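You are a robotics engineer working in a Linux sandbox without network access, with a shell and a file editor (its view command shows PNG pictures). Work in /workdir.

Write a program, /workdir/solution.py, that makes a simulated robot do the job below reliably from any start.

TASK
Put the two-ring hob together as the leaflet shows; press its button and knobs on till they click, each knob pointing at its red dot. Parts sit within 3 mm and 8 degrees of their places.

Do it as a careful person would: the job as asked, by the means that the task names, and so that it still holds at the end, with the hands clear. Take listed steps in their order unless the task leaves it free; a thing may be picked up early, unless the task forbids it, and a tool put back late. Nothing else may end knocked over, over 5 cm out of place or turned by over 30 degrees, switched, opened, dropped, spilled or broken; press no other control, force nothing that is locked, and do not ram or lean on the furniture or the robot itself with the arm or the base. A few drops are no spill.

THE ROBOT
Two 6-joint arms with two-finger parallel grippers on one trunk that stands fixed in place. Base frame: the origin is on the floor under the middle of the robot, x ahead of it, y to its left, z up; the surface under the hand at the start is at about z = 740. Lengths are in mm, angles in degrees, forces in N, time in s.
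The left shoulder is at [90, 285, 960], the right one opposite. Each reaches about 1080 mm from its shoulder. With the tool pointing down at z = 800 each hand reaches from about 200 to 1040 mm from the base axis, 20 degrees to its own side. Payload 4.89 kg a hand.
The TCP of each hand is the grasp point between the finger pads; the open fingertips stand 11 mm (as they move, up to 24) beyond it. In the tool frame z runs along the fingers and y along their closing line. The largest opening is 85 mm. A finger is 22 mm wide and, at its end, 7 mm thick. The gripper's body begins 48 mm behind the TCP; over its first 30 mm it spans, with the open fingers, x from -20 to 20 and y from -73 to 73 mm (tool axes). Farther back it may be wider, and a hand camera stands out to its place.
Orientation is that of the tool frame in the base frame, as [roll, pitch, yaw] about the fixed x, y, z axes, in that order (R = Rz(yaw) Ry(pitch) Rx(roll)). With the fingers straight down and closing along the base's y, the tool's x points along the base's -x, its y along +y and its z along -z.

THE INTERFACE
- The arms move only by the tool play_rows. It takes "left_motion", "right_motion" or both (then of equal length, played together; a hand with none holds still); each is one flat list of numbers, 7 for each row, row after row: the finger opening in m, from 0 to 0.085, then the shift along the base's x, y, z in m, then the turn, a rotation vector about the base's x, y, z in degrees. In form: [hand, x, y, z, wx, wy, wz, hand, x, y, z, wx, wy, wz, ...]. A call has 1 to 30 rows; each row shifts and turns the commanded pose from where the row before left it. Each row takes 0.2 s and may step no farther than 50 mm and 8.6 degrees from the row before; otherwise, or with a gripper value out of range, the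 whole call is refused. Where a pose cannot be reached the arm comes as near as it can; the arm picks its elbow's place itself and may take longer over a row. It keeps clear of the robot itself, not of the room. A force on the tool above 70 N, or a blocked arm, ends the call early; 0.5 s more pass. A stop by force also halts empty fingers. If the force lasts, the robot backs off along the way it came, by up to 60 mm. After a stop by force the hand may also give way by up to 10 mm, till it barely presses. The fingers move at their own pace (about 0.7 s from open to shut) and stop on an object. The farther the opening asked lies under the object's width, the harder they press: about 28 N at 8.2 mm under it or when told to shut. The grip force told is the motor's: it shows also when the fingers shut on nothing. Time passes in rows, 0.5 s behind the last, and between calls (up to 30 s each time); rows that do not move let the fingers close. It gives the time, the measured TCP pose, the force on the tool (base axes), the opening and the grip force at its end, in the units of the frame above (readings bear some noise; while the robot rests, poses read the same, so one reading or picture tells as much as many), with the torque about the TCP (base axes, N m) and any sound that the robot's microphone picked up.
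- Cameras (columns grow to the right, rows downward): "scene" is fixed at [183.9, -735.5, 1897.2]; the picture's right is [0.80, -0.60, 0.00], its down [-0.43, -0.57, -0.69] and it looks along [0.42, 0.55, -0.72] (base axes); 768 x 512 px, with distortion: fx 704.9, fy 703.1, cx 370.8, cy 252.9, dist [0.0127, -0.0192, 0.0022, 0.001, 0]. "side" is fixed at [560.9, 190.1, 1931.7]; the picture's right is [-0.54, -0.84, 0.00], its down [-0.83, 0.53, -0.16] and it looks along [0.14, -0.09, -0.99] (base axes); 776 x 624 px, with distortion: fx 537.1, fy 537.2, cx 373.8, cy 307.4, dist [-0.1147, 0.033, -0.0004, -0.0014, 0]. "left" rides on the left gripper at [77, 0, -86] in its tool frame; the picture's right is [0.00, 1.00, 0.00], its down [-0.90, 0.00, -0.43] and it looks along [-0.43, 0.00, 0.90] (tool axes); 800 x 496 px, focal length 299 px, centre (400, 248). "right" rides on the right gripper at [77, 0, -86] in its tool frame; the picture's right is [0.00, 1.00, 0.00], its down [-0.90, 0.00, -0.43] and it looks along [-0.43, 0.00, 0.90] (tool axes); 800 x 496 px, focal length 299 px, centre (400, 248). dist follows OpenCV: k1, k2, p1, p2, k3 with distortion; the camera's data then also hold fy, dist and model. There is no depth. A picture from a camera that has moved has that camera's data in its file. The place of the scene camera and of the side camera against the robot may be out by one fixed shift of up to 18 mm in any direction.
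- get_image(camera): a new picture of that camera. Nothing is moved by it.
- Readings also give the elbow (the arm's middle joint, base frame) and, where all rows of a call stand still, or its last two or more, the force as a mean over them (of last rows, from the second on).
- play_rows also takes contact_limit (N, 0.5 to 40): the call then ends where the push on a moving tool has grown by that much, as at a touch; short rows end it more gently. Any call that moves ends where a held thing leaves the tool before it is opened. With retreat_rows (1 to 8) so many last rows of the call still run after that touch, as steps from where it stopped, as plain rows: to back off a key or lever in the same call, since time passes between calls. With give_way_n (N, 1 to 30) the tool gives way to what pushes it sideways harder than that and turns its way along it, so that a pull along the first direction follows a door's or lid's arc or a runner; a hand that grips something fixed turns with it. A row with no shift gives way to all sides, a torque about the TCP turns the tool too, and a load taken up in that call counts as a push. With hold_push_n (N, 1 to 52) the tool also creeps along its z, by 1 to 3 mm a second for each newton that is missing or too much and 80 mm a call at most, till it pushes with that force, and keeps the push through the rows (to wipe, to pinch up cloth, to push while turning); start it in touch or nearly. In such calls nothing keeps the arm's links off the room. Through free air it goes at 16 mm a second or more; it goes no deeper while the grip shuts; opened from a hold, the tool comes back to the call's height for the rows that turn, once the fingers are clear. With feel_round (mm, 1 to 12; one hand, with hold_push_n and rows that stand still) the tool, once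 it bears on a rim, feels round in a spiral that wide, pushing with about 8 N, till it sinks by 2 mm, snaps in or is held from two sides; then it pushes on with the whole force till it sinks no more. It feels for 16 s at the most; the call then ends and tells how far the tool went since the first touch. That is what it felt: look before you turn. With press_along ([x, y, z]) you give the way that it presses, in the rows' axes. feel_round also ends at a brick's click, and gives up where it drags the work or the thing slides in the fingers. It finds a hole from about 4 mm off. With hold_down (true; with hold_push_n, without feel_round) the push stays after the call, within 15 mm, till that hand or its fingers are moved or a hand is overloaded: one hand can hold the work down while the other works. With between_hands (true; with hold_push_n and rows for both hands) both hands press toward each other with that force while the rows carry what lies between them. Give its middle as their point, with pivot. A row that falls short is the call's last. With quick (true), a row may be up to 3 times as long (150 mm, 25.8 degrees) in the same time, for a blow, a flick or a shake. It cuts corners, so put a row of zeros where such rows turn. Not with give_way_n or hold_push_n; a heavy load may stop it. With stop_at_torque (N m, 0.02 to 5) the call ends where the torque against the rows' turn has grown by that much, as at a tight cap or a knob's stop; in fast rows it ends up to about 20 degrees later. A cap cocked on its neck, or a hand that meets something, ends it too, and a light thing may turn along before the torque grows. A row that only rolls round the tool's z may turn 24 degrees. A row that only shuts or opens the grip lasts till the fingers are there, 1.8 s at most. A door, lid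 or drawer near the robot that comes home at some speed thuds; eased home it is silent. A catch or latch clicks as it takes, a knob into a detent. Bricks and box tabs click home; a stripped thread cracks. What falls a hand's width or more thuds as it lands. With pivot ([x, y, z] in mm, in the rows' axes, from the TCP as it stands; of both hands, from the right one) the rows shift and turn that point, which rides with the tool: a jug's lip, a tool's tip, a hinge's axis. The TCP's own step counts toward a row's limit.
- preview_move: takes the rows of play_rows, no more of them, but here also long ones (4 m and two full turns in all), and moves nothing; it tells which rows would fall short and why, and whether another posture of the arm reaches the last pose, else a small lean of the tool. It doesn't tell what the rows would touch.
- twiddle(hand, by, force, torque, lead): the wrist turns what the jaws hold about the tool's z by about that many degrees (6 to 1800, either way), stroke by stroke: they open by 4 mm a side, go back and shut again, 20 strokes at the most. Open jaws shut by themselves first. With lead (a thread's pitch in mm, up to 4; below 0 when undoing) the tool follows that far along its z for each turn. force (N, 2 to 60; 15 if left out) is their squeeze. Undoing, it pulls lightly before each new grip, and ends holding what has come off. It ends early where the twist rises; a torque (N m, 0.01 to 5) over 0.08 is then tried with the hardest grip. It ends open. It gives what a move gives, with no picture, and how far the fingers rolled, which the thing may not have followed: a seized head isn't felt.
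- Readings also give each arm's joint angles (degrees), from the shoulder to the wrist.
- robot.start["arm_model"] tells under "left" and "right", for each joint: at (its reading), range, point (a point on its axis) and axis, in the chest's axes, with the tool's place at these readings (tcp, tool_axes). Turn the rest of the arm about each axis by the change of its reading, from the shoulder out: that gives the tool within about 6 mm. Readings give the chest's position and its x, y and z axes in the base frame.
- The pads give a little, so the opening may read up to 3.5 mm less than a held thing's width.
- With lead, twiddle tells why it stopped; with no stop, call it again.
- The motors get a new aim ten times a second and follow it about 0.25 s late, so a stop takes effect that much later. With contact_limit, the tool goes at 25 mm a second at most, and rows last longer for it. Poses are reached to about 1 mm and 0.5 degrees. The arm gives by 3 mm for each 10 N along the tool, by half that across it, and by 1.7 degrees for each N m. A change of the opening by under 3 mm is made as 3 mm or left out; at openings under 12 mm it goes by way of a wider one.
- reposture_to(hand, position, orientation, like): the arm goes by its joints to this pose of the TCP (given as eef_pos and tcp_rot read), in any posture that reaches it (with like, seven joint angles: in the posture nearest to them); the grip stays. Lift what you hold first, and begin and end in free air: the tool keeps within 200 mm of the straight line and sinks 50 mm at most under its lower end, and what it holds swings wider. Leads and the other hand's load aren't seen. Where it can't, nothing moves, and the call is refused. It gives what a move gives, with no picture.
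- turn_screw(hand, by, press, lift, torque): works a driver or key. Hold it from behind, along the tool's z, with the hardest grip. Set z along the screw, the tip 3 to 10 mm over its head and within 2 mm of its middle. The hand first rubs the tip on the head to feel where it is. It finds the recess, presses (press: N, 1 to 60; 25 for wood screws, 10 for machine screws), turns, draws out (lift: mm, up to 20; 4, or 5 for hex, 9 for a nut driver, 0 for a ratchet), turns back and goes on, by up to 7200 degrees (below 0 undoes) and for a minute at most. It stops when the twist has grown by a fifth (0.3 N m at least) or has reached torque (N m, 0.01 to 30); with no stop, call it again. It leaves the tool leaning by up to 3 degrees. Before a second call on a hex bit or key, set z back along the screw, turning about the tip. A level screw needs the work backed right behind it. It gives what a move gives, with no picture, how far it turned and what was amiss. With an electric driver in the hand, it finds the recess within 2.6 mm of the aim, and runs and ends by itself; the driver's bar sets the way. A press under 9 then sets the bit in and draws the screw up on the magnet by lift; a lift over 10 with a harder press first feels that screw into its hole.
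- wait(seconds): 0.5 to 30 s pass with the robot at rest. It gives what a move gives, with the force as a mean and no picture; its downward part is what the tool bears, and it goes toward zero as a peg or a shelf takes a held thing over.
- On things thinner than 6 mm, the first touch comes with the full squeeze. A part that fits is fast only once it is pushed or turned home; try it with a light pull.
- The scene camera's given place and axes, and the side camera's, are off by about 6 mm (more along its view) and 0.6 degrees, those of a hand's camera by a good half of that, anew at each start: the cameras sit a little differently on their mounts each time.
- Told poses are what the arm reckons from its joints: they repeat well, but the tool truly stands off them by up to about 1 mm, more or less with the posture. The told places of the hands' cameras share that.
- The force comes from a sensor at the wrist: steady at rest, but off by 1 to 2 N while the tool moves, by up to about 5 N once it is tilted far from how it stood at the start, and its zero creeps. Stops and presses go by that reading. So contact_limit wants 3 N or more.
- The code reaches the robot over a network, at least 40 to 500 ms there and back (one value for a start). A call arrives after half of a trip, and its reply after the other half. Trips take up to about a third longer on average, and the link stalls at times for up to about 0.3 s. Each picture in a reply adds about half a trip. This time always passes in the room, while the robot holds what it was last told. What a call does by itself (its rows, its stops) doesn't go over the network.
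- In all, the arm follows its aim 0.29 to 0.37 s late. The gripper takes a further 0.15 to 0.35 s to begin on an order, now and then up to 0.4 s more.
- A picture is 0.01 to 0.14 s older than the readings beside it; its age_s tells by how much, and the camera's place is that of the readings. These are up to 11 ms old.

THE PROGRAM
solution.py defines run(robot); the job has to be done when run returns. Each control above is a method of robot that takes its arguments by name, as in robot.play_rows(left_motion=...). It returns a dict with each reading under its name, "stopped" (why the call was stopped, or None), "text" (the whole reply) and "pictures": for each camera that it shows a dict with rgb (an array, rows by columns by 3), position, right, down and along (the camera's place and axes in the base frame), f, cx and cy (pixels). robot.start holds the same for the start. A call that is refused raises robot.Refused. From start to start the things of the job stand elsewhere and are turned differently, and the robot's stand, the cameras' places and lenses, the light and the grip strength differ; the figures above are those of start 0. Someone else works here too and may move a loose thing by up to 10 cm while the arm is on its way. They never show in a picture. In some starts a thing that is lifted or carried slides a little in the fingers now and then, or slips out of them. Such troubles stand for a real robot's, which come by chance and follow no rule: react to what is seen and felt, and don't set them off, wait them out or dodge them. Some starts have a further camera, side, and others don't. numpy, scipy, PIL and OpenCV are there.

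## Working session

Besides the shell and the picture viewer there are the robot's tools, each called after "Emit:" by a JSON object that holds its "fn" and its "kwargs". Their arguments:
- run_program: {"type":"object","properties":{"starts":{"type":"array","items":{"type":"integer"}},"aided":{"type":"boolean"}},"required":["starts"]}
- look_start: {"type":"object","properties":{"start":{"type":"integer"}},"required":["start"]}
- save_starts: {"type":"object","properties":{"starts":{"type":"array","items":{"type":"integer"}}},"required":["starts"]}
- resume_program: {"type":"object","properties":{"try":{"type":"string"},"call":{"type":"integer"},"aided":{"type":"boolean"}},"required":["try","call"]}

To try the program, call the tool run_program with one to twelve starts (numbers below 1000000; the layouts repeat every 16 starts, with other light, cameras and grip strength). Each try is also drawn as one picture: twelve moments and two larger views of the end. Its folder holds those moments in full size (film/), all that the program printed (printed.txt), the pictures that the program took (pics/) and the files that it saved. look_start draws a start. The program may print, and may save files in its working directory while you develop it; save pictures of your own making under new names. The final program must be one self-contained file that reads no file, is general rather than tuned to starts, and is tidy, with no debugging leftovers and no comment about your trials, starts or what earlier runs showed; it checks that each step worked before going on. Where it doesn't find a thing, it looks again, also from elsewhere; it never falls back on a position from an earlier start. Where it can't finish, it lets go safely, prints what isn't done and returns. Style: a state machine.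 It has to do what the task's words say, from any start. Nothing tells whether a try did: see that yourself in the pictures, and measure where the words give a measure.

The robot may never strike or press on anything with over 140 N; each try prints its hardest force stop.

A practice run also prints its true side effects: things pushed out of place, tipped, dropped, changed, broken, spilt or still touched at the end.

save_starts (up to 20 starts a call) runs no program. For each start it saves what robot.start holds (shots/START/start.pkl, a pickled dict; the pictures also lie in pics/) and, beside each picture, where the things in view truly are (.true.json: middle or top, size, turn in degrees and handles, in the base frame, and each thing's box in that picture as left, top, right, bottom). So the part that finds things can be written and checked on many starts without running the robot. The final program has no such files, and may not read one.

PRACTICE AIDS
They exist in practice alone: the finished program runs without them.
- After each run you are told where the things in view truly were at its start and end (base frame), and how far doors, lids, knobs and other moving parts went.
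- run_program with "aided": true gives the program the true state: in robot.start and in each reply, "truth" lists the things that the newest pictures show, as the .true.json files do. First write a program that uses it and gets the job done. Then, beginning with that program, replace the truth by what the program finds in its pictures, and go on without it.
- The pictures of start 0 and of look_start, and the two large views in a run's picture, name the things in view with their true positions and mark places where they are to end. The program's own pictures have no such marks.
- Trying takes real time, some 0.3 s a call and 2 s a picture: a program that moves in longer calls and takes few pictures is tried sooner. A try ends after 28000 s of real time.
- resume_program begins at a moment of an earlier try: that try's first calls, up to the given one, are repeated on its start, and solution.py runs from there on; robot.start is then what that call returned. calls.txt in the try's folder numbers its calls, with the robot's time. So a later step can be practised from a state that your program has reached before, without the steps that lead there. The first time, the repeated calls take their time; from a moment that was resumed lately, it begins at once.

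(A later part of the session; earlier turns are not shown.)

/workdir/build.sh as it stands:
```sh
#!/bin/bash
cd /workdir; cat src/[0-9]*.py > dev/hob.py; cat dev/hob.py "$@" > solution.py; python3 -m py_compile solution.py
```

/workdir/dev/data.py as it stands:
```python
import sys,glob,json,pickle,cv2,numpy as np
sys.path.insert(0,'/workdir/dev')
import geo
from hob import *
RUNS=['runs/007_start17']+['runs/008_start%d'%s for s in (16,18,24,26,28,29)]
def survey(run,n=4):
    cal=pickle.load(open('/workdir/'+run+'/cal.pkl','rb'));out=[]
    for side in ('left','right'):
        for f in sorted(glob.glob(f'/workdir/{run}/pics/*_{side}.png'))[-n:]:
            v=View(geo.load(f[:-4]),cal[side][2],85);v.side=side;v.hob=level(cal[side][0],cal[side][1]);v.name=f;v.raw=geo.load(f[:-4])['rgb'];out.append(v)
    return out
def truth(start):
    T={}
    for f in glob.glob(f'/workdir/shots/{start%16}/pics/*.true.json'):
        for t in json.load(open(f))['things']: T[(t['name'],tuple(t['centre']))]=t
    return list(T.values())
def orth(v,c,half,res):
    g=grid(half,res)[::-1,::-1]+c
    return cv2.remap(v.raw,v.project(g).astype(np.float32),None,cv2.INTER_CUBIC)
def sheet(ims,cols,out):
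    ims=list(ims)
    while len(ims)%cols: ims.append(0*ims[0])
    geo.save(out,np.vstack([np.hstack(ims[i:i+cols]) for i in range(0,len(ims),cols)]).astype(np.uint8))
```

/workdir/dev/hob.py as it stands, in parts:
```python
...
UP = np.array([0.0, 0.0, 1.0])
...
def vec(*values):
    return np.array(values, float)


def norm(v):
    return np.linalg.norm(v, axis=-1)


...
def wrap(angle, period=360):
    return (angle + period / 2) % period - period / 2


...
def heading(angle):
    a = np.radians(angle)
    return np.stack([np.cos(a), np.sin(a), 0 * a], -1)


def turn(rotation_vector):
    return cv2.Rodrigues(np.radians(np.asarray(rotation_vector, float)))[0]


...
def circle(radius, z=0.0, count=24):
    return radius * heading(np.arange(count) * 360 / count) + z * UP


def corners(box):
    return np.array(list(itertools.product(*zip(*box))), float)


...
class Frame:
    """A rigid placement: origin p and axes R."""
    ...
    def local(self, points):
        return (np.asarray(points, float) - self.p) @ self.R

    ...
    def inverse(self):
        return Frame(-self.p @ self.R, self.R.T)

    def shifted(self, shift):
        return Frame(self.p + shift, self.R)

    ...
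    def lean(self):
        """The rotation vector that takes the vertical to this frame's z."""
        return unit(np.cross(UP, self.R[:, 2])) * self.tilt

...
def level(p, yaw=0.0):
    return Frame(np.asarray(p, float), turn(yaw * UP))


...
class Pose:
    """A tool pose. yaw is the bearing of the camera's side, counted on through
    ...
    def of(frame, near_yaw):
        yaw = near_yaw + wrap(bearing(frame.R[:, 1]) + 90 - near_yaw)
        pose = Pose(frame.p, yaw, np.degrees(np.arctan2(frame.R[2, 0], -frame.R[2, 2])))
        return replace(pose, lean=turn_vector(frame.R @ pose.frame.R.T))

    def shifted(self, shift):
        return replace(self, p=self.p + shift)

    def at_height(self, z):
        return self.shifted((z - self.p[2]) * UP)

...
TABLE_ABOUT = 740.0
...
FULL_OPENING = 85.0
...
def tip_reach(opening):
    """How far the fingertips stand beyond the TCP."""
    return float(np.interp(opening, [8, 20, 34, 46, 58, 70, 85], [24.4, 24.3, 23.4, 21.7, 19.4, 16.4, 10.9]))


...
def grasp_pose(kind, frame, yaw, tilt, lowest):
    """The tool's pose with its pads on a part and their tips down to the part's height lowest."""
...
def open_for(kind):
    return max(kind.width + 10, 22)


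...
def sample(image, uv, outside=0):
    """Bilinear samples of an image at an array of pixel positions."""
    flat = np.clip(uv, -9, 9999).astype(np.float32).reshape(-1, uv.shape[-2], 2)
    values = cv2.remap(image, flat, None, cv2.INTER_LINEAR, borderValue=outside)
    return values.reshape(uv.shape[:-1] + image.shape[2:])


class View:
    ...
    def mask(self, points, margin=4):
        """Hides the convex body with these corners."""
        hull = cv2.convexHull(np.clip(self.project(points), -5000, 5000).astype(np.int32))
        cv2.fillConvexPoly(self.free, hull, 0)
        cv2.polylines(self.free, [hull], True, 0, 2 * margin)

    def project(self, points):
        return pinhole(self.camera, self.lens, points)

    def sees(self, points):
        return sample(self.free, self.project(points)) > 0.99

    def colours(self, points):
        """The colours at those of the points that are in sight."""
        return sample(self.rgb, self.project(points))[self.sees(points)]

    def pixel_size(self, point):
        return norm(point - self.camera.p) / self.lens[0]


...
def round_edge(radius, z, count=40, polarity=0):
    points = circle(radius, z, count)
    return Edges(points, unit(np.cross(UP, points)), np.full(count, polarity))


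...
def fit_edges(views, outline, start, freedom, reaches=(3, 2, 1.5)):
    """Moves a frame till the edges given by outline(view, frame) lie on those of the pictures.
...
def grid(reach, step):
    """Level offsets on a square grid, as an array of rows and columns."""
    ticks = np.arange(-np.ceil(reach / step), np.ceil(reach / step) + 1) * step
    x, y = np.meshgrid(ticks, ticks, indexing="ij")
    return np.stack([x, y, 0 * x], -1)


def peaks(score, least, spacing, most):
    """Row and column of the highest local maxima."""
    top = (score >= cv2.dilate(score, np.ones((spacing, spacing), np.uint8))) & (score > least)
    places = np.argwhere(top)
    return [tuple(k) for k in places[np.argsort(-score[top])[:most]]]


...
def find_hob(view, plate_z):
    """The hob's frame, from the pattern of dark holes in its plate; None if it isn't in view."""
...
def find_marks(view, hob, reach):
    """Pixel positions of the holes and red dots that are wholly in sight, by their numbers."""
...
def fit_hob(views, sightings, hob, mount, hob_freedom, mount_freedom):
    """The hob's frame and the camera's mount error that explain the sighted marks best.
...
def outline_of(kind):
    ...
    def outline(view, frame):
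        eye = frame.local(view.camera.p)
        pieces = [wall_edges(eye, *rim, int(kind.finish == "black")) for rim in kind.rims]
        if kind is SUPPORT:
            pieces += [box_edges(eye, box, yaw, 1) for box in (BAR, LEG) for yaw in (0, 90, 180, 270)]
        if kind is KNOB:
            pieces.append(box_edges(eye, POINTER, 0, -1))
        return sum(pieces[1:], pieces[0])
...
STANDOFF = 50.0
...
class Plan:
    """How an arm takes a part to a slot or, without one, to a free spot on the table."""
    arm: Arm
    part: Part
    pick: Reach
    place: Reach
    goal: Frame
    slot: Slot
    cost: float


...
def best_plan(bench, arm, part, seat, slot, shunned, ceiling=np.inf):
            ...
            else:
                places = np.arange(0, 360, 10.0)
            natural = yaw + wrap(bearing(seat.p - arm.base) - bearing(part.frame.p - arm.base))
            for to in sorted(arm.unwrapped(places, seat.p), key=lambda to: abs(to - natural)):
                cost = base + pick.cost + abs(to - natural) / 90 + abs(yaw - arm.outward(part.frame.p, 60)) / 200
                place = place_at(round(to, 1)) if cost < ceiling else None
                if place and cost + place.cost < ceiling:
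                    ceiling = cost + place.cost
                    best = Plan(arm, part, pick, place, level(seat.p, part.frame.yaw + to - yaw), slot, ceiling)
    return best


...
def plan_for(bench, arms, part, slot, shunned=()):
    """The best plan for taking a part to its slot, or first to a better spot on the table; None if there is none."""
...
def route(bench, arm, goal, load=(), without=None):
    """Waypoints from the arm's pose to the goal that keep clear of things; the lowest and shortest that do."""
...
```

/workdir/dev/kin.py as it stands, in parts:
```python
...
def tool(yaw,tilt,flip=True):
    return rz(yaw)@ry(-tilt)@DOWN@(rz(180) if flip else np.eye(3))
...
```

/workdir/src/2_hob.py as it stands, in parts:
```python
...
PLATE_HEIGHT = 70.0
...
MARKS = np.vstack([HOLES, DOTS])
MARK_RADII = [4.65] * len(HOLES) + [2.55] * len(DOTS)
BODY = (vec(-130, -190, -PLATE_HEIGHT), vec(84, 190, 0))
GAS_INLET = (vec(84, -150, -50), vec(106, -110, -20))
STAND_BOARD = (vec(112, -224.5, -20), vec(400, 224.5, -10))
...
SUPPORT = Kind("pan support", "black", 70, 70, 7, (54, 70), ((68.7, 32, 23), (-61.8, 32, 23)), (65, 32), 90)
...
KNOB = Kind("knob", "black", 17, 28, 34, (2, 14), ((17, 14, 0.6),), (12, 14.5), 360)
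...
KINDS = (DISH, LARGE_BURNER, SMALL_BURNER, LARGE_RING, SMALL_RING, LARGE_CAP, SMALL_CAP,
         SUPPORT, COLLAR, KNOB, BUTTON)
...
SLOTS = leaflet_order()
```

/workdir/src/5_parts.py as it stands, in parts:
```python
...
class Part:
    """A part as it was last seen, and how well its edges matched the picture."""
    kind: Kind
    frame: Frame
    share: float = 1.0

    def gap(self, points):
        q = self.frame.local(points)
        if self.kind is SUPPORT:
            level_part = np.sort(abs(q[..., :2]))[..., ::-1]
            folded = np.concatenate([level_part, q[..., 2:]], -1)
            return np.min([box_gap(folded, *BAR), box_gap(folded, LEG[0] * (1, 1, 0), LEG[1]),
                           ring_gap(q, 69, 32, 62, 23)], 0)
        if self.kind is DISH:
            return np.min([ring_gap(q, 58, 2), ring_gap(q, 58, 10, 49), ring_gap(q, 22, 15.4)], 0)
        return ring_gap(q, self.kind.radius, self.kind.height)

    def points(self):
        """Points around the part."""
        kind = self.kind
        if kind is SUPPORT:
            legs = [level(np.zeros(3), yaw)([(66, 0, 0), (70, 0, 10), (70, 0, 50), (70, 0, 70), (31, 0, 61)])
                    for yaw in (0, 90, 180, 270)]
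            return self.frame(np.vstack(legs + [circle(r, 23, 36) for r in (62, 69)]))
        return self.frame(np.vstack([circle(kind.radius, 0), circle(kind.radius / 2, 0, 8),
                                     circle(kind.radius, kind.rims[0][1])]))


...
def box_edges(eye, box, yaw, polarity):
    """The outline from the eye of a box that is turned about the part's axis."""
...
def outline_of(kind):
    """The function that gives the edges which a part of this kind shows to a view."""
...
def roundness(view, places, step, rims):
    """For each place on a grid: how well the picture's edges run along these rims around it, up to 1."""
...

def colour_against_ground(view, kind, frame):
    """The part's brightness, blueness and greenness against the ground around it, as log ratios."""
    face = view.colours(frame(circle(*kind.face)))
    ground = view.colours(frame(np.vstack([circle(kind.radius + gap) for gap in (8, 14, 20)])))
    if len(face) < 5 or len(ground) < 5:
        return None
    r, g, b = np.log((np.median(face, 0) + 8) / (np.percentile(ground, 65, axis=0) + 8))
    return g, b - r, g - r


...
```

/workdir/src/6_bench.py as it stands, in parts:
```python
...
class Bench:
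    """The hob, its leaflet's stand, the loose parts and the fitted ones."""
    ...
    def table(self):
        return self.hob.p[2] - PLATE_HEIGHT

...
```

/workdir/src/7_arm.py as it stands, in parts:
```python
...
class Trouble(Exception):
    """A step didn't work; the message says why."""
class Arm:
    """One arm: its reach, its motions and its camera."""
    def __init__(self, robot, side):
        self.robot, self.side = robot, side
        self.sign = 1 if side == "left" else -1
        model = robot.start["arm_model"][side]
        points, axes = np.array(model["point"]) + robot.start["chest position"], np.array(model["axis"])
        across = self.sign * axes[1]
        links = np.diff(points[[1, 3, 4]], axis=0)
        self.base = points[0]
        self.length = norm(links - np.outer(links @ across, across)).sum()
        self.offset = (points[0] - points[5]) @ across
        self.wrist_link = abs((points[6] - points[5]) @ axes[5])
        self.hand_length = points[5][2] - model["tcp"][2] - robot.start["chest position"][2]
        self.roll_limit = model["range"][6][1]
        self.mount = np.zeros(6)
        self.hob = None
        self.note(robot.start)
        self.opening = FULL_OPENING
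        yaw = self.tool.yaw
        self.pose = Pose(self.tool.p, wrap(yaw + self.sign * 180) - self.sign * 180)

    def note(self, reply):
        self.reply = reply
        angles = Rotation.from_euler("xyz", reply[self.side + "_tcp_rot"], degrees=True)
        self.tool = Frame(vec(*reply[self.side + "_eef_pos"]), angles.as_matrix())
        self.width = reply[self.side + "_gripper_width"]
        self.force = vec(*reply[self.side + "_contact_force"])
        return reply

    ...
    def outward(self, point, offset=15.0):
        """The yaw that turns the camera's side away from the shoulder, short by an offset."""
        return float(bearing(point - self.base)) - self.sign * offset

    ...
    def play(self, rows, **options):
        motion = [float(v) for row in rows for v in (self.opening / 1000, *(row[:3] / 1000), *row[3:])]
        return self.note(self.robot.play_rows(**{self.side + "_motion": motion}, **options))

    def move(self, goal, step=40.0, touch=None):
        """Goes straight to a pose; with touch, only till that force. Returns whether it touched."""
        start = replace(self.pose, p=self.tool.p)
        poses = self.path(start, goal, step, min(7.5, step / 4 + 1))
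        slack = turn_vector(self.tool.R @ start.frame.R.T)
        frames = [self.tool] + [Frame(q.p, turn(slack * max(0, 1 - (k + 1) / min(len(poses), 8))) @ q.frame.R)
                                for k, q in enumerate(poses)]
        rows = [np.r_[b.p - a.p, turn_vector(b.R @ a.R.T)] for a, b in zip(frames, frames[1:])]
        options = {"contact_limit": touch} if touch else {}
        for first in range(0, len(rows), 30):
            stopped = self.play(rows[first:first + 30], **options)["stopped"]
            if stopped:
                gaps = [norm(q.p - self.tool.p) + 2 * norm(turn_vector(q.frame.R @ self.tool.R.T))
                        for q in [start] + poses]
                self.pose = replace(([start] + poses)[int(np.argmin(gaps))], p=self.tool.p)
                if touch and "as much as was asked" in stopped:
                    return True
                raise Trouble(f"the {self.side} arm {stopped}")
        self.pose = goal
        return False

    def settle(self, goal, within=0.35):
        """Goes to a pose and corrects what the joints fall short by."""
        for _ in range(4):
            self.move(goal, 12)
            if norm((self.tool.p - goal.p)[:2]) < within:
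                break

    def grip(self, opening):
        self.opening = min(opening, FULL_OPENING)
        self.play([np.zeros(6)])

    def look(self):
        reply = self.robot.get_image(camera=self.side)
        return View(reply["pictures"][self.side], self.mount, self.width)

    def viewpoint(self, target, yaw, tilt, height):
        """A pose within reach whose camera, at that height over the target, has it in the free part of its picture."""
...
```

```bash
cd /workdir && python3 - <<'E'
s=open('src/2_hob.py').read()
s=s.replace("BODY = (vec(-130, -190, -PLATE_HEIGHT), vec(84, 190, 0))","BODY = (vec(-130, -190, -PLATE_HEIGHT), vec(83, 190, 0))")
open('src/2_hob.py','w').write(s)

s=open('src/5_parts.py').read()
s=s[:s.index('def colour_against_ground')]+'''def has_finish(view, kind, frame):
    """Whether the colour of the part's face, taken against the ground around it, suits its kind."""
    face = view.colours(frame(circle(*kind.face)))
    ground = view.colours(frame(np.vstack([circle(kind.radius + gap) for gap in (8, 14, 20)])))
    if len(face) < 5 or len(ground) < 5:
        return False
    red, green, blue = np.log((np.median(face, 0) + 8) / (np.percentile(ground, 65, axis=0) + 8))
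    return {"steel": green > -0.35 and blue - red > 0.15,
            "black": green < (0.1 if kind is SUPPORT else -0.1) and blue - red > 0.1,
            "brass": green - red > -0.3 and (blue - red < 0.1 or green > 0.3),
            "red": green - red < -0.35}[kind.finish]


def with_yaw(view, kind, frame):
    """The frame turned about its axis to where the knob's white mark or the support's bars are seen."""
    if not kind.period:
        return frame
    yaws = np.arange(0, kind.period, 2.0)
    if kind is KNOB:
        spokes, sign = np.linspace(4, 14, 8)[:, None] * heading(yaws)[:, None] + kind.height * UP, 1
    else:
        bars = heading(yaws[:, None, None] + np.arange(0, 360, 90)[:, None]) * np.linspace(32, 66, 12)[:, None]
        spokes, sign = bars.reshape(len(yaws), -1, 3) + 67 * UP, -1
    tone = sample(view.tone, view.project(frame(spokes))).mean((1, 2))
    return frame @ level(np.zeros(3), yaws[np.argmax(sign * tone)])


def fit_part(view, kind, start, shift, sink=0.0, lean=0.0, reaches=(3, 2, 1.5)):
    """The part fitted to a picture from a start that may be off sideways, in height and in lean."""
    outline = outline_of(kind)
    frame, share = fit_edges([view], outline, start, [shift, shift, sink, lean, lean, 5 * bool(kind.period)], reaches)
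    in_sight = view.sees(frame(outline(view, frame).points)).mean()
    return Part(kind, frame, share / (0.75 if kind is SUPPORT else 1), in_sight)


def fit_hanging_support(view, upright):
    """A support that leans because some of its legs hang over the table's edge."""
    ring, fits = upright(28 * UP), []
    for tilt, way in itertools.product((9, 18), range(0, 360, 45)):
        drop = 45 * np.sin(np.radians(tilt))
        centre = ring + (ring - view.camera.p) * drop / (view.camera.p[2] - ring[2])
        start = Frame(centre, turn(tilt * heading(way))) @ Frame(-28 * UP)
        fits.append(fit_part(view, SUPPORT, with_yaw(view, SUPPORT, start), 5, 5, 5, (8, 6, 4, 2, 1.5)))
    return max(fits, key=lambda part: part.share)


def overlap(a, b):
    return norm((a.frame.p - b.frame.p)[:2]) < 0.85 * (a.kind.radius + b.kind.radius) - 30 * (SUPPORT in (a.kind, b.kind))


def find_parts(view, kinds, centre, reach):
    """The parts of these kinds that stand within reach of centre, at its height."""
    step = float(np.clip(view.pixel_size(centre), 0.7, 1.2))
    found = []
    for kind in kinds:
        places = centre + grid(reach + kind.radius, step)
        score = roundness(view, places, step, kind.rims)
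        score[norm(places - centre) > reach] = 0
        for peak in peaks(score, 0.2 if kind is SUPPORT else 0.35, 15, 3 if kind is SUPPORT else 8):
            part = fit_part(view, kind, with_yaw(view, kind, Frame(places[peak])), 3)
            if kind is SUPPORT and part.share < 0.7 and part.in_sight > 0.6 and not any(
                    overlap(part, other) for other in found):
                part = max(part, fit_hanging_support(view, part.frame), key=lambda fit: fit.share)
            if part.share > 0.68 and part.in_sight > 0.55 and has_finish(view, kind, part.frame):
                found.append(part)
    kept = []
    for part in sorted(found, key=lambda part: -part.merit):
        if not any(overlap(part, other) for other in kept):
            kept.append(part)
    return kept


def plate_outline(view, hob):
    """The holes, the red dots and those edges of the plate that hide its sides."""
    edges = box_edges(hob.local(view.camera.p), BODY, 0, -1)[::4]
    edges = edges[edges.points[:, 2] == 0]
    for mark, radius in zip(MARKS, MARK_RADII):
        rim = round_edge(radius, 0, 12, 1)
        edges += replace(rim, points=rim.points + mark)
    return edges


'''
s=s.replace('''    """A part as it was last seen, and how well its edges matched the picture."""
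    kind: Kind
    frame: Frame
    share: float = 1.0
''','''    """A part as it was last seen, with the shares of its edges that matched and that were in sight."""
    kind: Kind
    frame: Frame
    share: float = 1.0
    in_sight: float = 1.0

    @property
    def merit(self):
        """Grows with how much of the picture the part explains."""
        return self.share ** 2 * (self.in_sight * sum(24 + abs(rim[0]) for rim in self.kind.rims)) ** 0.5
''')
open('src/5_parts.py','w').write(s)

s=open('src/6_bench.py').read()
s=s.rstrip('\n')+'''

    def mask_hob(self, view):
        """Hides the hob, what is fitted on it and the leaflet's stand in a picture of the table."""
        for box in (BODY, STAND_BOARD):
            view.mask(self.hob(corners(box)[1::2]), 1)
        for slot, frame in self.fitted.items():
            if slot.kind is not SUPPORT:
                view.mask(Part(slot.kind, self.hob @ frame).points(), 1)

    def observe(self, view, centre, reach):
        """Brings the loose parts up to date from a picture of the table; returns those that it shows."""
        self.mask_hob(view)
        wanted = [slot.kind for slot in SLOTS if slot not in self.fitted]
        seen = find_parts(view, [kind for kind in KINDS if kind in wanted], np.r_[centre[:2], self.table], reach)
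        for part in seen:
            rivals = [old for old in self.loose if overlap(part, old)]
            if any(old.merit > part.merit * (1.3 if old.kind is part.kind else 1) for old in rivals):
                continue
            self.loose = [old for old in self.loose if old not in rivals]
            alike = [old for old in self.loose if old.kind is part.kind]
            moved = [old for old in alike if old not in seen and norm(old.frame.p - part.frame.p) < 130]
            if moved and len(alike) >= wanted.count(part.kind):
                self.loose.remove(min(moved, key=lambda old: norm(old.frame.p - part.frame.p)))
            self.loose.append(part)
        return seen


'''
open('src/6_bench.py','w').write(s)
E
./build.sh && cd dev && cat > t7.py <<'E'
from data import *
import time
NAME={'large burner cap':'large cap','small burner cap':'small cap','gas knob':'knob','igniter button':'button'}
def one(r):
    s=int(r.split('start')[1]);T=[t for t in truth(s) if t['name']!='two-ring hob'];t0=time.time();V=survey(r);b=Bench(V[0].hob);n=0;out=[]
    for i,v in enumerate(V):
        b.hob=v.hob;d=v.camera.R@vec(0,-.15,1);c=v.camera.p+d*(b.table-v.camera.p[2])/d[2]
        for p in b.observe(v,c,260):
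            n+=1
            near=[t for t in T if NAME.get(t['name'],t['name'])==p.kind.name and norm(vec(*t['centre'][:2])-p.frame(vec(0,0,p.kind.height/2))[:2])<4]
            if not near: out.append(f'FALSE {i} {p.kind.name} {p.frame.p.round()} {p.share:.2f} {p.in_sight:.2f} tilt {p.frame.tilt:.0f}')
            elif p.kind.period: out.append('%s(%.0f t%.0f s%.2f)'%(p.kind.name[:3],wrap(p.frame.yaw-near[0]['yaw'],p.kind.period),p.frame.tilt,p.share))
    return f'{r} {time.time()-t0:.0f}s seen {n} loose {len(b.loose)} missing {[k.name for k in KINDS if sum(p.kind is k for p in b.loose)!=sum(q.kind is k for q in SLOTS)]} '+' '.join(out)
if __name__=='__main__':
    from multiprocessing import Pool
    for r in Pool(2).imap(one,RUNS): print(r,flush=True)
E
OMP_NUM_THREADS=1 python3 t7.py
```

```text
runs/007_start17 15s seen 32 loose 15 missing [] kno(91 t0 s0.92) kno(92 t0 s0.88) pan(-45 t0 s1.01) pan(-45 t0 s1.02) kno(89 t0 s0.90) kno(89 t0 s0.82) pan(45 t0 s0.93) pan(45 t0 s0.97)
runs/008_start16 15s seen 32 loose 14 missing ['large cap'] kno(87 t0 s0.78) kno(85 t0 s0.73) pan(45 t0 s0.92) pan(45 t0 s0.94) kno(90 t0 s0.94) kno(89 t0 s0.92) pan(44 t17 s0.80)
runs/008_start18 15s seen 30 loose 15 missing [] kno(89 t0 s0.98) pan(-45 t0 s0.97) pan(-45 t0 s1.01) kno(91 t0 s0.96) kno(90 t0 s0.92) kno(91 t0 s0.94) pan(-45 t0 s1.01) pan(45 t0 s0.96)
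runs/008_start24 14s seen 36 loose 15 missing [] kno(92 t0 s0.92) kno(90 t0 s0.88) kno(91 t0 s0.94) pan(-45 t0 s0.95) kno(89 t0 s0.88) kno(89 t0 s0.88) pan(45 t0 s0.99) pan(45 t0 s0.96)
runs/008_start26 16s seen 31 loose 15 missing [] kno(93 t0 s0.94) kno(94 t0 s0.86) pan(45 t0 s0.93) pan(45 t0 s0.97) kno(85 t0 s0.82) kno(90 t0 s0.82) pan(-45 t0 s1.02)
runs/008_start28 15s seen 32 loose 15 missing [] kno(96 t0 s0.73) kno(93 t0 s0.69) pan(45 t0 s0.84) pan(45 t0 s0.91) kno(90 t0 s0.84) kno(91 t0 s0.76) kno(91 t0 s0.92) pan(44 t0 s0.93) pan(44 t0 s0.95)
runs/008_start29 16s seen 34 loose 15 missing [] kno(92 t0 s0.96) kno(85 t0 s0.80) kno(90 t0 s0.94) pan(44 t0 s0.97) pan(44 t0 s1.00) kno(91 t0 s0.94) pan(-45 t0 s1.00) pan(-45 t0 s0.99)
```

```bash
cd /workdir && sed -i 's/int(kind.finish == "black")/int(kind is SUPPORT)/' src/5_parts.py && python3 - <<'E'
s=open('src/7_arm.py').read()
s=s.replace('''        self.note(robot.start)
        self.opening = FULL_OPENING
        yaw = self.tool.yaw
        self.pose = Pose(self.tool.p, wrap(yaw + self.sign * 180) - self.sign * 180)
''','''        self.opening = FULL_OPENING
        self.pose = Pose(np.zeros(3), -self.sign * 180)
        self.note(robot.start)
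        self.pose = Pose.of(self.tool, self.pose.yaw)
''')
s=s.replace('''        self.reply = reply
''','''        self.reply = reply  # DEV
''')
s=s.replace('''        self.width = reply[''','''        self.pose = replace(self.pose, p=self.tool.p)
        self.width = reply[''')
s=s.replace('''        start = replace(self.pose, p=self.tool.p)
''','''        start = self.pose
''')
s=s.replace('''        self.pose = goal
        return False
''','''        self.pose = replace(goal, p=self.tool.p)
        if norm(goal.p - self.tool.p) > 8:
            self.pose = Pose.of(self.tool, goal.yaw)
            raise Trouble(f"the {self.side} arm fell short of its pose")
        return False
''')
s=s.replace('''    def grip(self''','''    def push(self, force, **options):
        """Presses straight down with a force; returns the reply."""
        return self.play([np.zeros(6)] * 4, hold_push_n=force, press_along=[0, 0, -1], **options)

    def grip(self''')
open('src/7_arm.py','w').write(s)
E
cat > src/9_job.py <<'E'
# ---------------------------------------------------------------- the job

TOUCH = 4.0
MOST_FAILURES = 8
OVERVIEWS = ((690, 60, 1110), (760, 160, 1100), (600, -60, 1120), (780, -40, 1080))
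CALIBRATION_VIEWS = ((200, -15, 200), (150, 0, 190), (95, 12, 190), (15, 12, 200), (15, 32, 190))
SURVEY_VIEWS = ((-200, 100), (-190, 380), (-20, 370), (130, 350))


class Assembly:
    """The state machine. Each state does one step, checks it and returns the next state."""

    def __init__(self, robot):
        self.robot = robot  # DEV
        self.arms = [Arm(robot, "left"), Arm(robot, "right")]
        self.arm = self.bench = self.slot = self.plan = None
        self.held = None    # the frame of the part in the hand, in the tool's frame
        self.shunned = []   # grasps of the present part that met something
        self.failures = 0

    def run(self):
        state = self.locate_hob
        while state:
            try:
                state = state()
            except Trouble as trouble:
                print(f"{self.slot.name if self.slot else 'hob'}: {trouble}")
                self.failures += 1
                state = self.recover if self.failures <= MOST_FAILURES else self.give_up
                if self.failures > MOST_FAILURES + 1: state = None  # DEV

    def dev(self, *a):  # DEV
        print(f"[{self.arm.reply['clock']:.0f} #{self.robot.calls}]", *[np.round(x, 1) if isinstance(x, (float, np.ndarray, np.floating)) else x for x in a])  # DEV

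    # ------------------------------------------------------------ getting about

    def park(self, arm):
        goal = Pose(vec(480, arm.sign * 520, 1060), -arm.sign * 120)
        if norm(arm.pose.p - goal.p) > 10:
            self.travel(arm, goal)

    def use(self, arm):
        """Makes this the working arm, with the other one out of its way."""
        for other in self.arms:
            if other is not arm:
                self.park(other)
        self.arm = arm
        if self.bench:
            self.bench.hob = arm.hob or self.bench.hob

    def travel(self, arm, goal):
        part = self.plan.part if self.held else None
        load = Part(part.kind, self.held).points() if part else ()
        waypoints = route(self.bench, arm, goal, load, part) if self.bench else [goal]
        if waypoints is None:
            raise Trouble(f"the {arm.side} arm has no free way")
        for waypoint in waypoints:
            arm.move(waypoint, 30 if part else 45)

    def look_at_table(self, arm, spot, height=330):
        self.use(arm)
        arm.opening = FULL_OPENING
        self.travel(arm, arm.viewpoint(spot, arm.outward(spot), 18, height))
        return self.bench.observe(arm.look(), spot, 0.8 * height)

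    def hob_in(self, view):
        """The hob's frame as this picture has it, free of the arm's own error at this pose."""
        frame, share = fit_edges([view], plate_outline, self.bench.hob, [1.2, 1.2, 0.7, 0, 0, 0.15], (5, 3, 1.5))
        self.dev('   hob', self.bench.hob.local(frame.p), round(frame.yaw - self.bench.hob.yaw, 2), round(share, 2))  # DEV
        return frame

    # ------------------------------------------------------------ states: getting to know the table

    def locate_hob(self):
        for place, arm in itertools.product(OVERVIEWS, self.arms):
            self.use(arm)
            arm.move(Pose(vec(*place) * (1, arm.sign, 1), -arm.sign * 180, -12))
            hob = find_hob(arm.look(), TABLE_ABOUT + PLATE_HEIGHT)
            if hob:
                self.bench = Bench(hob)
                return self.calibrate
        raise Trouble("it isn't in sight")

    def calibrate(self):
        """Each arm feels the plate's height, then fits its camera's mount and the hob to views from all round."""
        for arm in (arm for arm in self.arms if arm.hob is None):
            self.use(arm)
            spot = Pose(self.bench.hob(vec(-95, arm.sign * 145, 0)), -arm.sign * 180)
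            arm.opening = 20
            self.travel(arm, spot.shifted(70 * UP))
            if not arm.move(spot, 3, TOUCH):
                raise Trouble("its plate wasn't felt")
            hob = level(np.r_[self.bench.hob.p[:2], arm.tool.p[2] - tip_reach(20)], self.bench.hob.yaw)
            arm.move(spot.shifted(120 * UP))
            arm.opening = FULL_OPENING
            views, middle = [], hob(vec(-10, arm.sign * 50, 0))
            for offset, tilt, height in CALIBRATION_VIEWS:
                arm.move(arm.viewpoint(middle, arm.outward(middle, offset), tilt, height))
                views.append(arm.look())
            sightings = [(view, marks) for view in views if len(marks := find_marks(view, hob, 9)) >= 2]
            if len(sightings) < 3:
                raise Trouble("too few of its holes were seen")
            hob, mount, miss = fit_hob(*zip(*sightings), hob, arm.mount, [20, 20, 0.3, 5], [3, 3, 3, 0.35, 0.35, 0.35])
            if miss > 0.5:
                raise Trouble("its holes don't fit the pictures")
            arm.hob, arm.mount = hob, mount
            self.dev(arm.side, 'hob', hob.p, mount, round(miss, 2))  # DEV
            self.robot.keep(arm.side, (hob.p, hob.yaw, mount))  # DEV
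            self.survey(arm)
        return self.choose

    def survey(self, arm):
        for x, y in SURVEY_VIEWS:
            self.look_at_table(arm, arm.hob(vec(x, arm.sign * y, -PLATE_HEIGHT)))

    def search(self):
        """Looks over the whole table anew."""
        self.bench.loose = []
        for arm in sorted(self.arms, key=lambda arm: arm is not self.arm):
            self.survey(arm)
        return self.choose

    # ------------------------------------------------------------ states: one part

    def choose(self):
        slot = next((slot for slot in SLOTS if slot not in self.bench.fitted), None)
        if slot is None:
            return self.finish
        if slot is not self.slot:
            self.slot, self.shunned, self.failures = slot, [], 0
        parts = sorted((part for part in self.bench.loose if part.kind is slot.kind),
                       key=lambda part: -self.bench.hob.local(part.frame.p)[1] * np.sign(slot.seat.p[1]))
        if not parts:
            raise Trouble("the part isn't in sight")
        self.plan = next(filter(None, (plan_for(self.bench, self.arms, part, slot, self.shunned) for part in parts)), None)
        if self.plan is None:
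            raise Trouble("the part can't be reached")
        p = self.plan; self.dev(slot.name, p.arm.side, 'STAGE' * (not p.slot), 'yaw', p.pick.pose.yaw, p.place.pose.yaw, 'tilt', p.pick.pose.tilt, 'cost', p.cost)  # DEV
        return self.approach

    def approach(self):
        """Hovers over the part and makes sure that it is still there."""
        plan, arm, kind = self.plan, self.plan.arm, self.slot.kind
        self.use(arm)
        arm.opening = open_for(kind)
        self.travel(arm, plan.pick.hover)
        seen = [part for part in self.bench.observe(arm.look(), plan.part.frame.p, 115) if part.kind is kind]
        part = min(seen, key=lambda part: norm(part.frame.p - plan.part.frame.p), default=None)
        if part is None:
            raise Trouble("the part is no longer where it was")
        self.bench.loose = [old for old in self.bench.loose if old is not plan.part and not overlap(old, part)] + [part]
        turned = wrap(part.frame.yaw - plan.part.frame.yaw, kind.period) if kind.period else 0
        self.dev('   seen', part.frame.p - plan.part.frame.p, turned, round(part.share, 2), round(part.in_sight, 2))  # DEV
        if norm(part.frame.p - plan.part.frame.p) > 5 or abs(turned) > 15:
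            return self.choose
        yaw = plan.pick.pose.yaw + turned * (kind is SUPPORT)
        plan.pick.pose = grasp_pose(kind, part.frame, yaw, plan.pick.pose.tilt, plan.lowest)
        plan.part = part
        return self.grasp

    def grasp(self):
        plan, arm, kind = self.plan, self.arm, self.slot.kind
        arm.move(plan.pick.hover, 12)
        if arm.move(plan.pick.pose, 4, TOUCH) and norm(arm.tool.p - plan.pick.pose.p) > 2:
            self.shunned.append((arm, plan.pick.pose.yaw, plan.pick.pose.tilt))
            arm.move(plan.pick.hover, 15)
            raise Trouble("the hand met something on its way down")
        arm.settle(plan.pick.pose, 0.8)
        arm.grip(0)
        if not self.holds():
            arm.grip(open_for(kind))
            arm.move(plan.pick.hover, 15)
            raise Trouble("the fingers didn't close on the part")
        view = arm.look()
        part = fit_part(view, kind, plan.part.frame, 2, 0.3, 0.7, (6, 3, 1.5))
        self.held = arm.tool.inverse() @ part.frame
        q = fit_part(view, kind, part.frame, 3, 3, 3); self.dev('   grip', arm.width, 'moved', arm.tool.local(part.frame.p) - arm.tool.local(plan.part.frame.p), round(part.share, 2), 'held', self.held.p, 'free', arm.tool.local(q.frame.p) - self.held.p, q.frame.lean, round(q.share, 2))  # DEV
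        arm.move(plan.pick.hover, 15)
        return self.carry

    def holds(self):
        width = self.slot.kind.width
        return 0.95 * width - 4 < self.arm.width < width + 3

    def carry(self):
        self.travel(self.arm, self.pose_for(self.plan.goal.shifted(self.plan.place.out), self.plan.place.pose.yaw))
        if not self.holds():
            raise Trouble("the part slipped out of the fingers")
        return self.align

    def pose_for(self, frame, near_yaw):
        """The tool's pose that brings the held part to a frame."""
        return Pose.of(frame @ self.held.inverse(), near_yaw)

    def align(self):
        """Measures the part in the hand and the hob in one picture, and lines the two up."""
        plan, arm, slot = self.plan, self.arm, self.slot
        view = arm.look()
        expected = arm.tool @ self.held
        part = fit_part(view, slot.kind, expected, 1, 1, 2, (6, 3, 1.5))
        self.dev('   in hand', arm.tool.local(part.frame.p) - self.held.p, part.frame.lean, round(part.share, 2), round(part.in_sight, 2), arm.width)  # DEV
        self.held = arm.tool.inverse() @ part.frame
        yaw = part.frame.yaw
        if plan.slot:
            view.mask(part.points()) if slot.kind is not SUPPORT else None
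            seat = slot.seat
            if slot.on:
                seat = seat.shifted((self.bench.fitted[slot.on].p - slot.on.seat.p) * (0.7, 0.7, 0))
            seat = self.hob_in(view) @ seat
            if slot.kind.period:
                yaw += wrap(seat.yaw - yaw, slot.kind.period)
            plan.goal = level(seat.p, yaw)
        else:
            plan.goal = level(plan.goal.p, yaw)
        return self.seat

    def seat(self):
        plan, arm, slot = self.plan, self.arm, self.slot
        home = self.pose_for(plan.goal, arm.pose.yaw)
        entry = slot.entry if plan.slot else 0
        arm.move(home.at_height(arm.pose.p[2]), 12)
        if not arm.move(home.shifted((entry + 5) * UP), 4, TOUCH):
            arm.settle(home.shifted((entry + 4) * UP))
            touched = arm.move(home.shifted(-8 * UP), 1.5, TOUCH)
        self.dev('   touch at', arm.tool.p - home.p, arm.force, arm.reply['stopped'] is not None, arm.reply.get('sound'))  # DEV
        if plan.slot and slot.clicks:
            reply = arm.push(25)
            self.dev('   pushed', arm.tool.p - home.p, arm.force, reply['text'][-400:], list(reply))  # DEV
        return self.release

    def release(self):
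        plan, arm, slot = self.plan, self.arm, self.slot
        expected = arm.tool @ self.held
        arm.grip(open_for(slot.kind))
        self.held = None
        arm.move(arm.pose.shifted(STANDOFF * UP), 15)
        view = arm.look()
        part = fit_part(view, slot.kind, expected, 2, 2, 3, (6, 3, 1.5))
        self.bench.loose.remove(plan.part)
        if not plan.slot:
            self.bench.loose.append(part)
            return self.choose
        on_hob = self.hob_in(view).inverse() @ part.frame
        self.dev('   placed', on_hob.p - slot.seat.p, on_hob.lean, on_hob.yaw, round(part.share, 2))  # DEV
        self.bench.fitted[slot] = on_hob
        return self.choose

    # ------------------------------------------------------------ states: trouble and the end

    def recover(self):
        if self.bench is None:
            return self.locate_hob
        if self.held:
            self.arm.grip(open_for(self.slot.kind))
            self.held = None
        self.arm.move(self.arm.pose.shifted(20 * UP), 15)
        return self.search if all(arm.hob for arm in self.arms) else self.calibrate

    def give_up(self):
        return self.finish

    def finish(self):
        for arm in self.arms:
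            self.park(arm)
        missing = [slot.name for slot in SLOTS if slot not in self.bench.fitted]
        print("Not done: " + ", ".join(missing) if missing else "The hob is put together.")


def run(robot):
    robot = Logged(robot)  # DEV
    Assembly(robot).run()
E
python3 - <<'E'
s=open('/workdir/src/8_plan.py').read()
s=s.replace("    goal: Frame\n    slot: Slot\n","    goal: Frame\n    slot: Slot\n    lowest: float   # the height on the part down to which the fingertips go\n").replace("slot, ceiling)\n    return best","slot, lowest, ceiling)\n    return best")
open('/workdir/src/8_plan.py','w').write(s)
E
cat > dev/logged.py <<'E'


class Logged:
    def __init__(self, robot):
        import pickle
        self.r, self.start, self.calls, self.kept, self.pickle, self.Refused = robot, robot.start, 0, {}, pickle, robot.Refused
        self.log = []
        np.set_printoptions(suppress=True, linewidth=200, legacy="1.25") if np.__version__ >= "2" else np.set_printoptions(suppress=True, linewidth=200)

    def keep(self, key, value):
        self.kept[key] = value
        self.pickle.dump(self.kept, open('cal.pkl', 'wb'))

    def __getattr__(self, name):
        def call(**k):
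            self.calls += 1
            r = getattr(self.r, name)(**k)
            self.pickle.dump((self.calls, name, k, {a: b for a, b in r.items() if a != 'pictures'}), open('log.pkl', 'ab'))
            return r
        return call
E
cat > build.sh <<'E'
#!/bin/bash
# ./build.sh -> development build with logging; ./build.sh final -> clean program
cd /workdir; cat src/[0-9]*.py > dev/hob.py
if [ "$1" = final ]; then grep -v '# DEV$' dev/hob.py | cat -s | python3 dev/tidy.py > solution.py; else cat dev/hob.py dev/logged.py "$@" > solution.py; fi
python3 -m py_compile solution.py
E
./build.sh
```

```text
(no output)
```

Emit:
{"fn": "run_program", "kwargs": {"starts": [7]}}

```text
start 7: the program ran to its end; ended at 866 s after 539 calls; force stops 0; side effects: none; picture: runs/009_start7/film.png
truly, at the start (base frame, mm): drip dish middle [603.0, 424.0, 747.0], turned -84.0 degrees; large burner middle [772.0, -315.0, 753.0], turned -86.0 degrees; large flame ring middle [579.0, 169.0, 747.0], turned -45.0 degrees; large burner cap middle [675.0, -312.0, 747.0], turned -81.0 degrees; pan support middle [886.0, 291.0, 775.0], turned 13.0 degrees; knob collar middle [704.0, 185.0, 744.0], turned -160.0 degrees; drip dish middle [627.0, -448.0, 747.0], turned -126.0 degrees; small burner middle [672.0, 305.0, 753.0], turned -87.0 degrees; small flame ring middle [589.0, -190.0, 747.0], turned -61.0 degrees; small burner cap middle [714.0, 403.0, 747.0], turned 26.0 degrees; pan support middle [832.0, -442.0, 775.0], turned -176.0 degrees; knob collar middle [868.0, -327.0, 744.0], turned 66.0 degrees; gas knob middle [614.0, 19.0, 754.0], turned -97.0 degrees; gas knob middle [550.0, -121.0, 754.0], turned 88.0 degrees; igniter button middle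 [606.0, -72.0, 748.0], turned -154.0 degrees; two-ring hob middle [771.0, -45.0, 786.0], turned -90.0 degrees
truly, at the end (base frame, mm): drip dish middle [788.0, 51.0, 817.0], turned -114.0 degrees; large burner middle [788.0, 51.0, 827.0], turned -66.0 degrees; large flame ring middle [789.0, 52.0, 843.0], turned -45.0 degrees; large burner cap middle [788.0, 51.0, 852.0], turned -61.0 degrees; pan support middle [788.0, 51.0, 837.0], turned 0.0 degrees; knob collar middle [684.0, 28.0, 814.0], turned 141.0 degrees; drip dish middle [788.0, -140.0, 817.0], turned -107.0 degrees; small burner middle [788.0, -141.0, 827.0], turned -118.0 degrees; small flame ring middle [788.0, -141.0, 843.0], turned -60.0 degrees; small burner cap middle [788.0, -141.0, 852.0], turned -5.0 degrees; pan support middle [788.0, -141.0, 837.0], turned 180.0 degrees; knob collar middle [684.0, -117.0, 814.0], turned 86.0 degrees; gas knob middle [684.0, 27.0, 833.0], turned -93.0 degrees; gas knob middle [685.0, 28.0, 864.0], turned -51.0 degrees; igniter button middle [606.0, -72.0, 748.0], turned -154.0 degrees; spray face middle [730.0, 680.0, 833.0], turned -90.0 degrees
force: 0.1
right_joint angles: [-31.3, -10.1, 0.0, 111.4, 101.4, 90.2, 28.8]
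right_elbow: [-0.1, -375.0, 1378.0]
left joints allow a turn about the tool's z of: [220.0, -120.0]
chest position: [-0.3, 0.0, 960.0]
chest axes: [[1.0, 0.0, 0.0006], [0.0, 1.0, -0.0001], [-0.0006, 0.0001, 1.0]]
heard: snap ['stopped', 'text', 'clock', 'left_eef_pos', 'left_tcp_rot', 'left_contact_force', 'left_mean force', 'left_wrist_torque', 'left_gripper_width', 'left_grip_force', 'left_joint angles', 'left_elbow', 'right_eef_pos', 'right_tcp_rot', 'right_contact_force', 'right_mean force', 'right_wrist_torque', 'right_gripper_width', 'right_grip_force', 'right_joint angles', 'right_elbow', "left joints allow a turn about the tool's z of", 'chest position', 'chest axes', 'heard', 'pictures']
left knob: the left arm fell short of its pose
[600 #364] left knob left  yaw -130.0 -306.8 tilt 10 cost 3.8
[615 #369]    seen [ 1.5 -0.2  1.1] 0.5 0.9 1.0
[623 #374]    grip 33.7 moved [-0.6 -0.  -0.2] 0.8 held [-3.7 -0.2 28.7] free [ 0.2 -0.2 -0.4] [-0.3 -0.7  0. ] 0.8
[632 #378]    in hand [0.3 0.1 0.4] [-0.7  0.4  0. ] 0.4 0.7 33.2
[632 #378]    hob [ 0.  -0.1 -0.2] 0.0 0.4
[634 #380]    touch at [ 1.2  0.  31.9] [-0.9  0.5  1.9] True None
[636 #381]    pushed [ 0.9 -0.9 31.5] [-3.9  2.8 23.1] 1]
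right_mean force: [0.47, 0.14, 0.85]
right_wrist_torque: [-0.02, 0.07, -0.02]
right_gripper_width: 84.8
right_grip_force: 0.2
right_joint angles: [-31.3, -10.0, 0.0, 111.4, 101.5, 90.2, 28.9]
right_elbow: [-0.2, -376.0, 1378.9]
left joints allow a turn about the tool's z of: [70.0, -270.0]
chest position: [-0.3, -0.1, 960.0]
chest axes: [[1.0, 0.0, 0.0006], [0.0, 1.0, 0.0], [-0.0006, 0.0, 1.0]] ['stopped', 'text', 'clock', 'left_eef_pos', 'left_tcp_rot', 'left_contact_force', 'left_mean force', 'left_wrist_torque', 'left_gripper_width', 'left_grip_force', 'left_joint angles', 'left_elbow', 'right_eef_pos', 'right_tcp_rot', 'right_contact_force', 'right_mean force', 'right_wrist_torque', 'right_gripper_width', 'right_grip_force', 'right_joint angles', 'right_elbow', "left joints allow a turn about the tool's z of", 'chest position', 'chest axes', 'pictures']
left knob: the left arm fell short of its pose
left knob: the part isn't in sight
left knob: the part isn't in sight
left knob: the part isn't in sight
left knob: the part isn't in sight
left knob: the part isn't in sight
left knob: the part isn't in sight
left knob: the part isn't in sight
Not done: left knob, right knob, igniter button
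```

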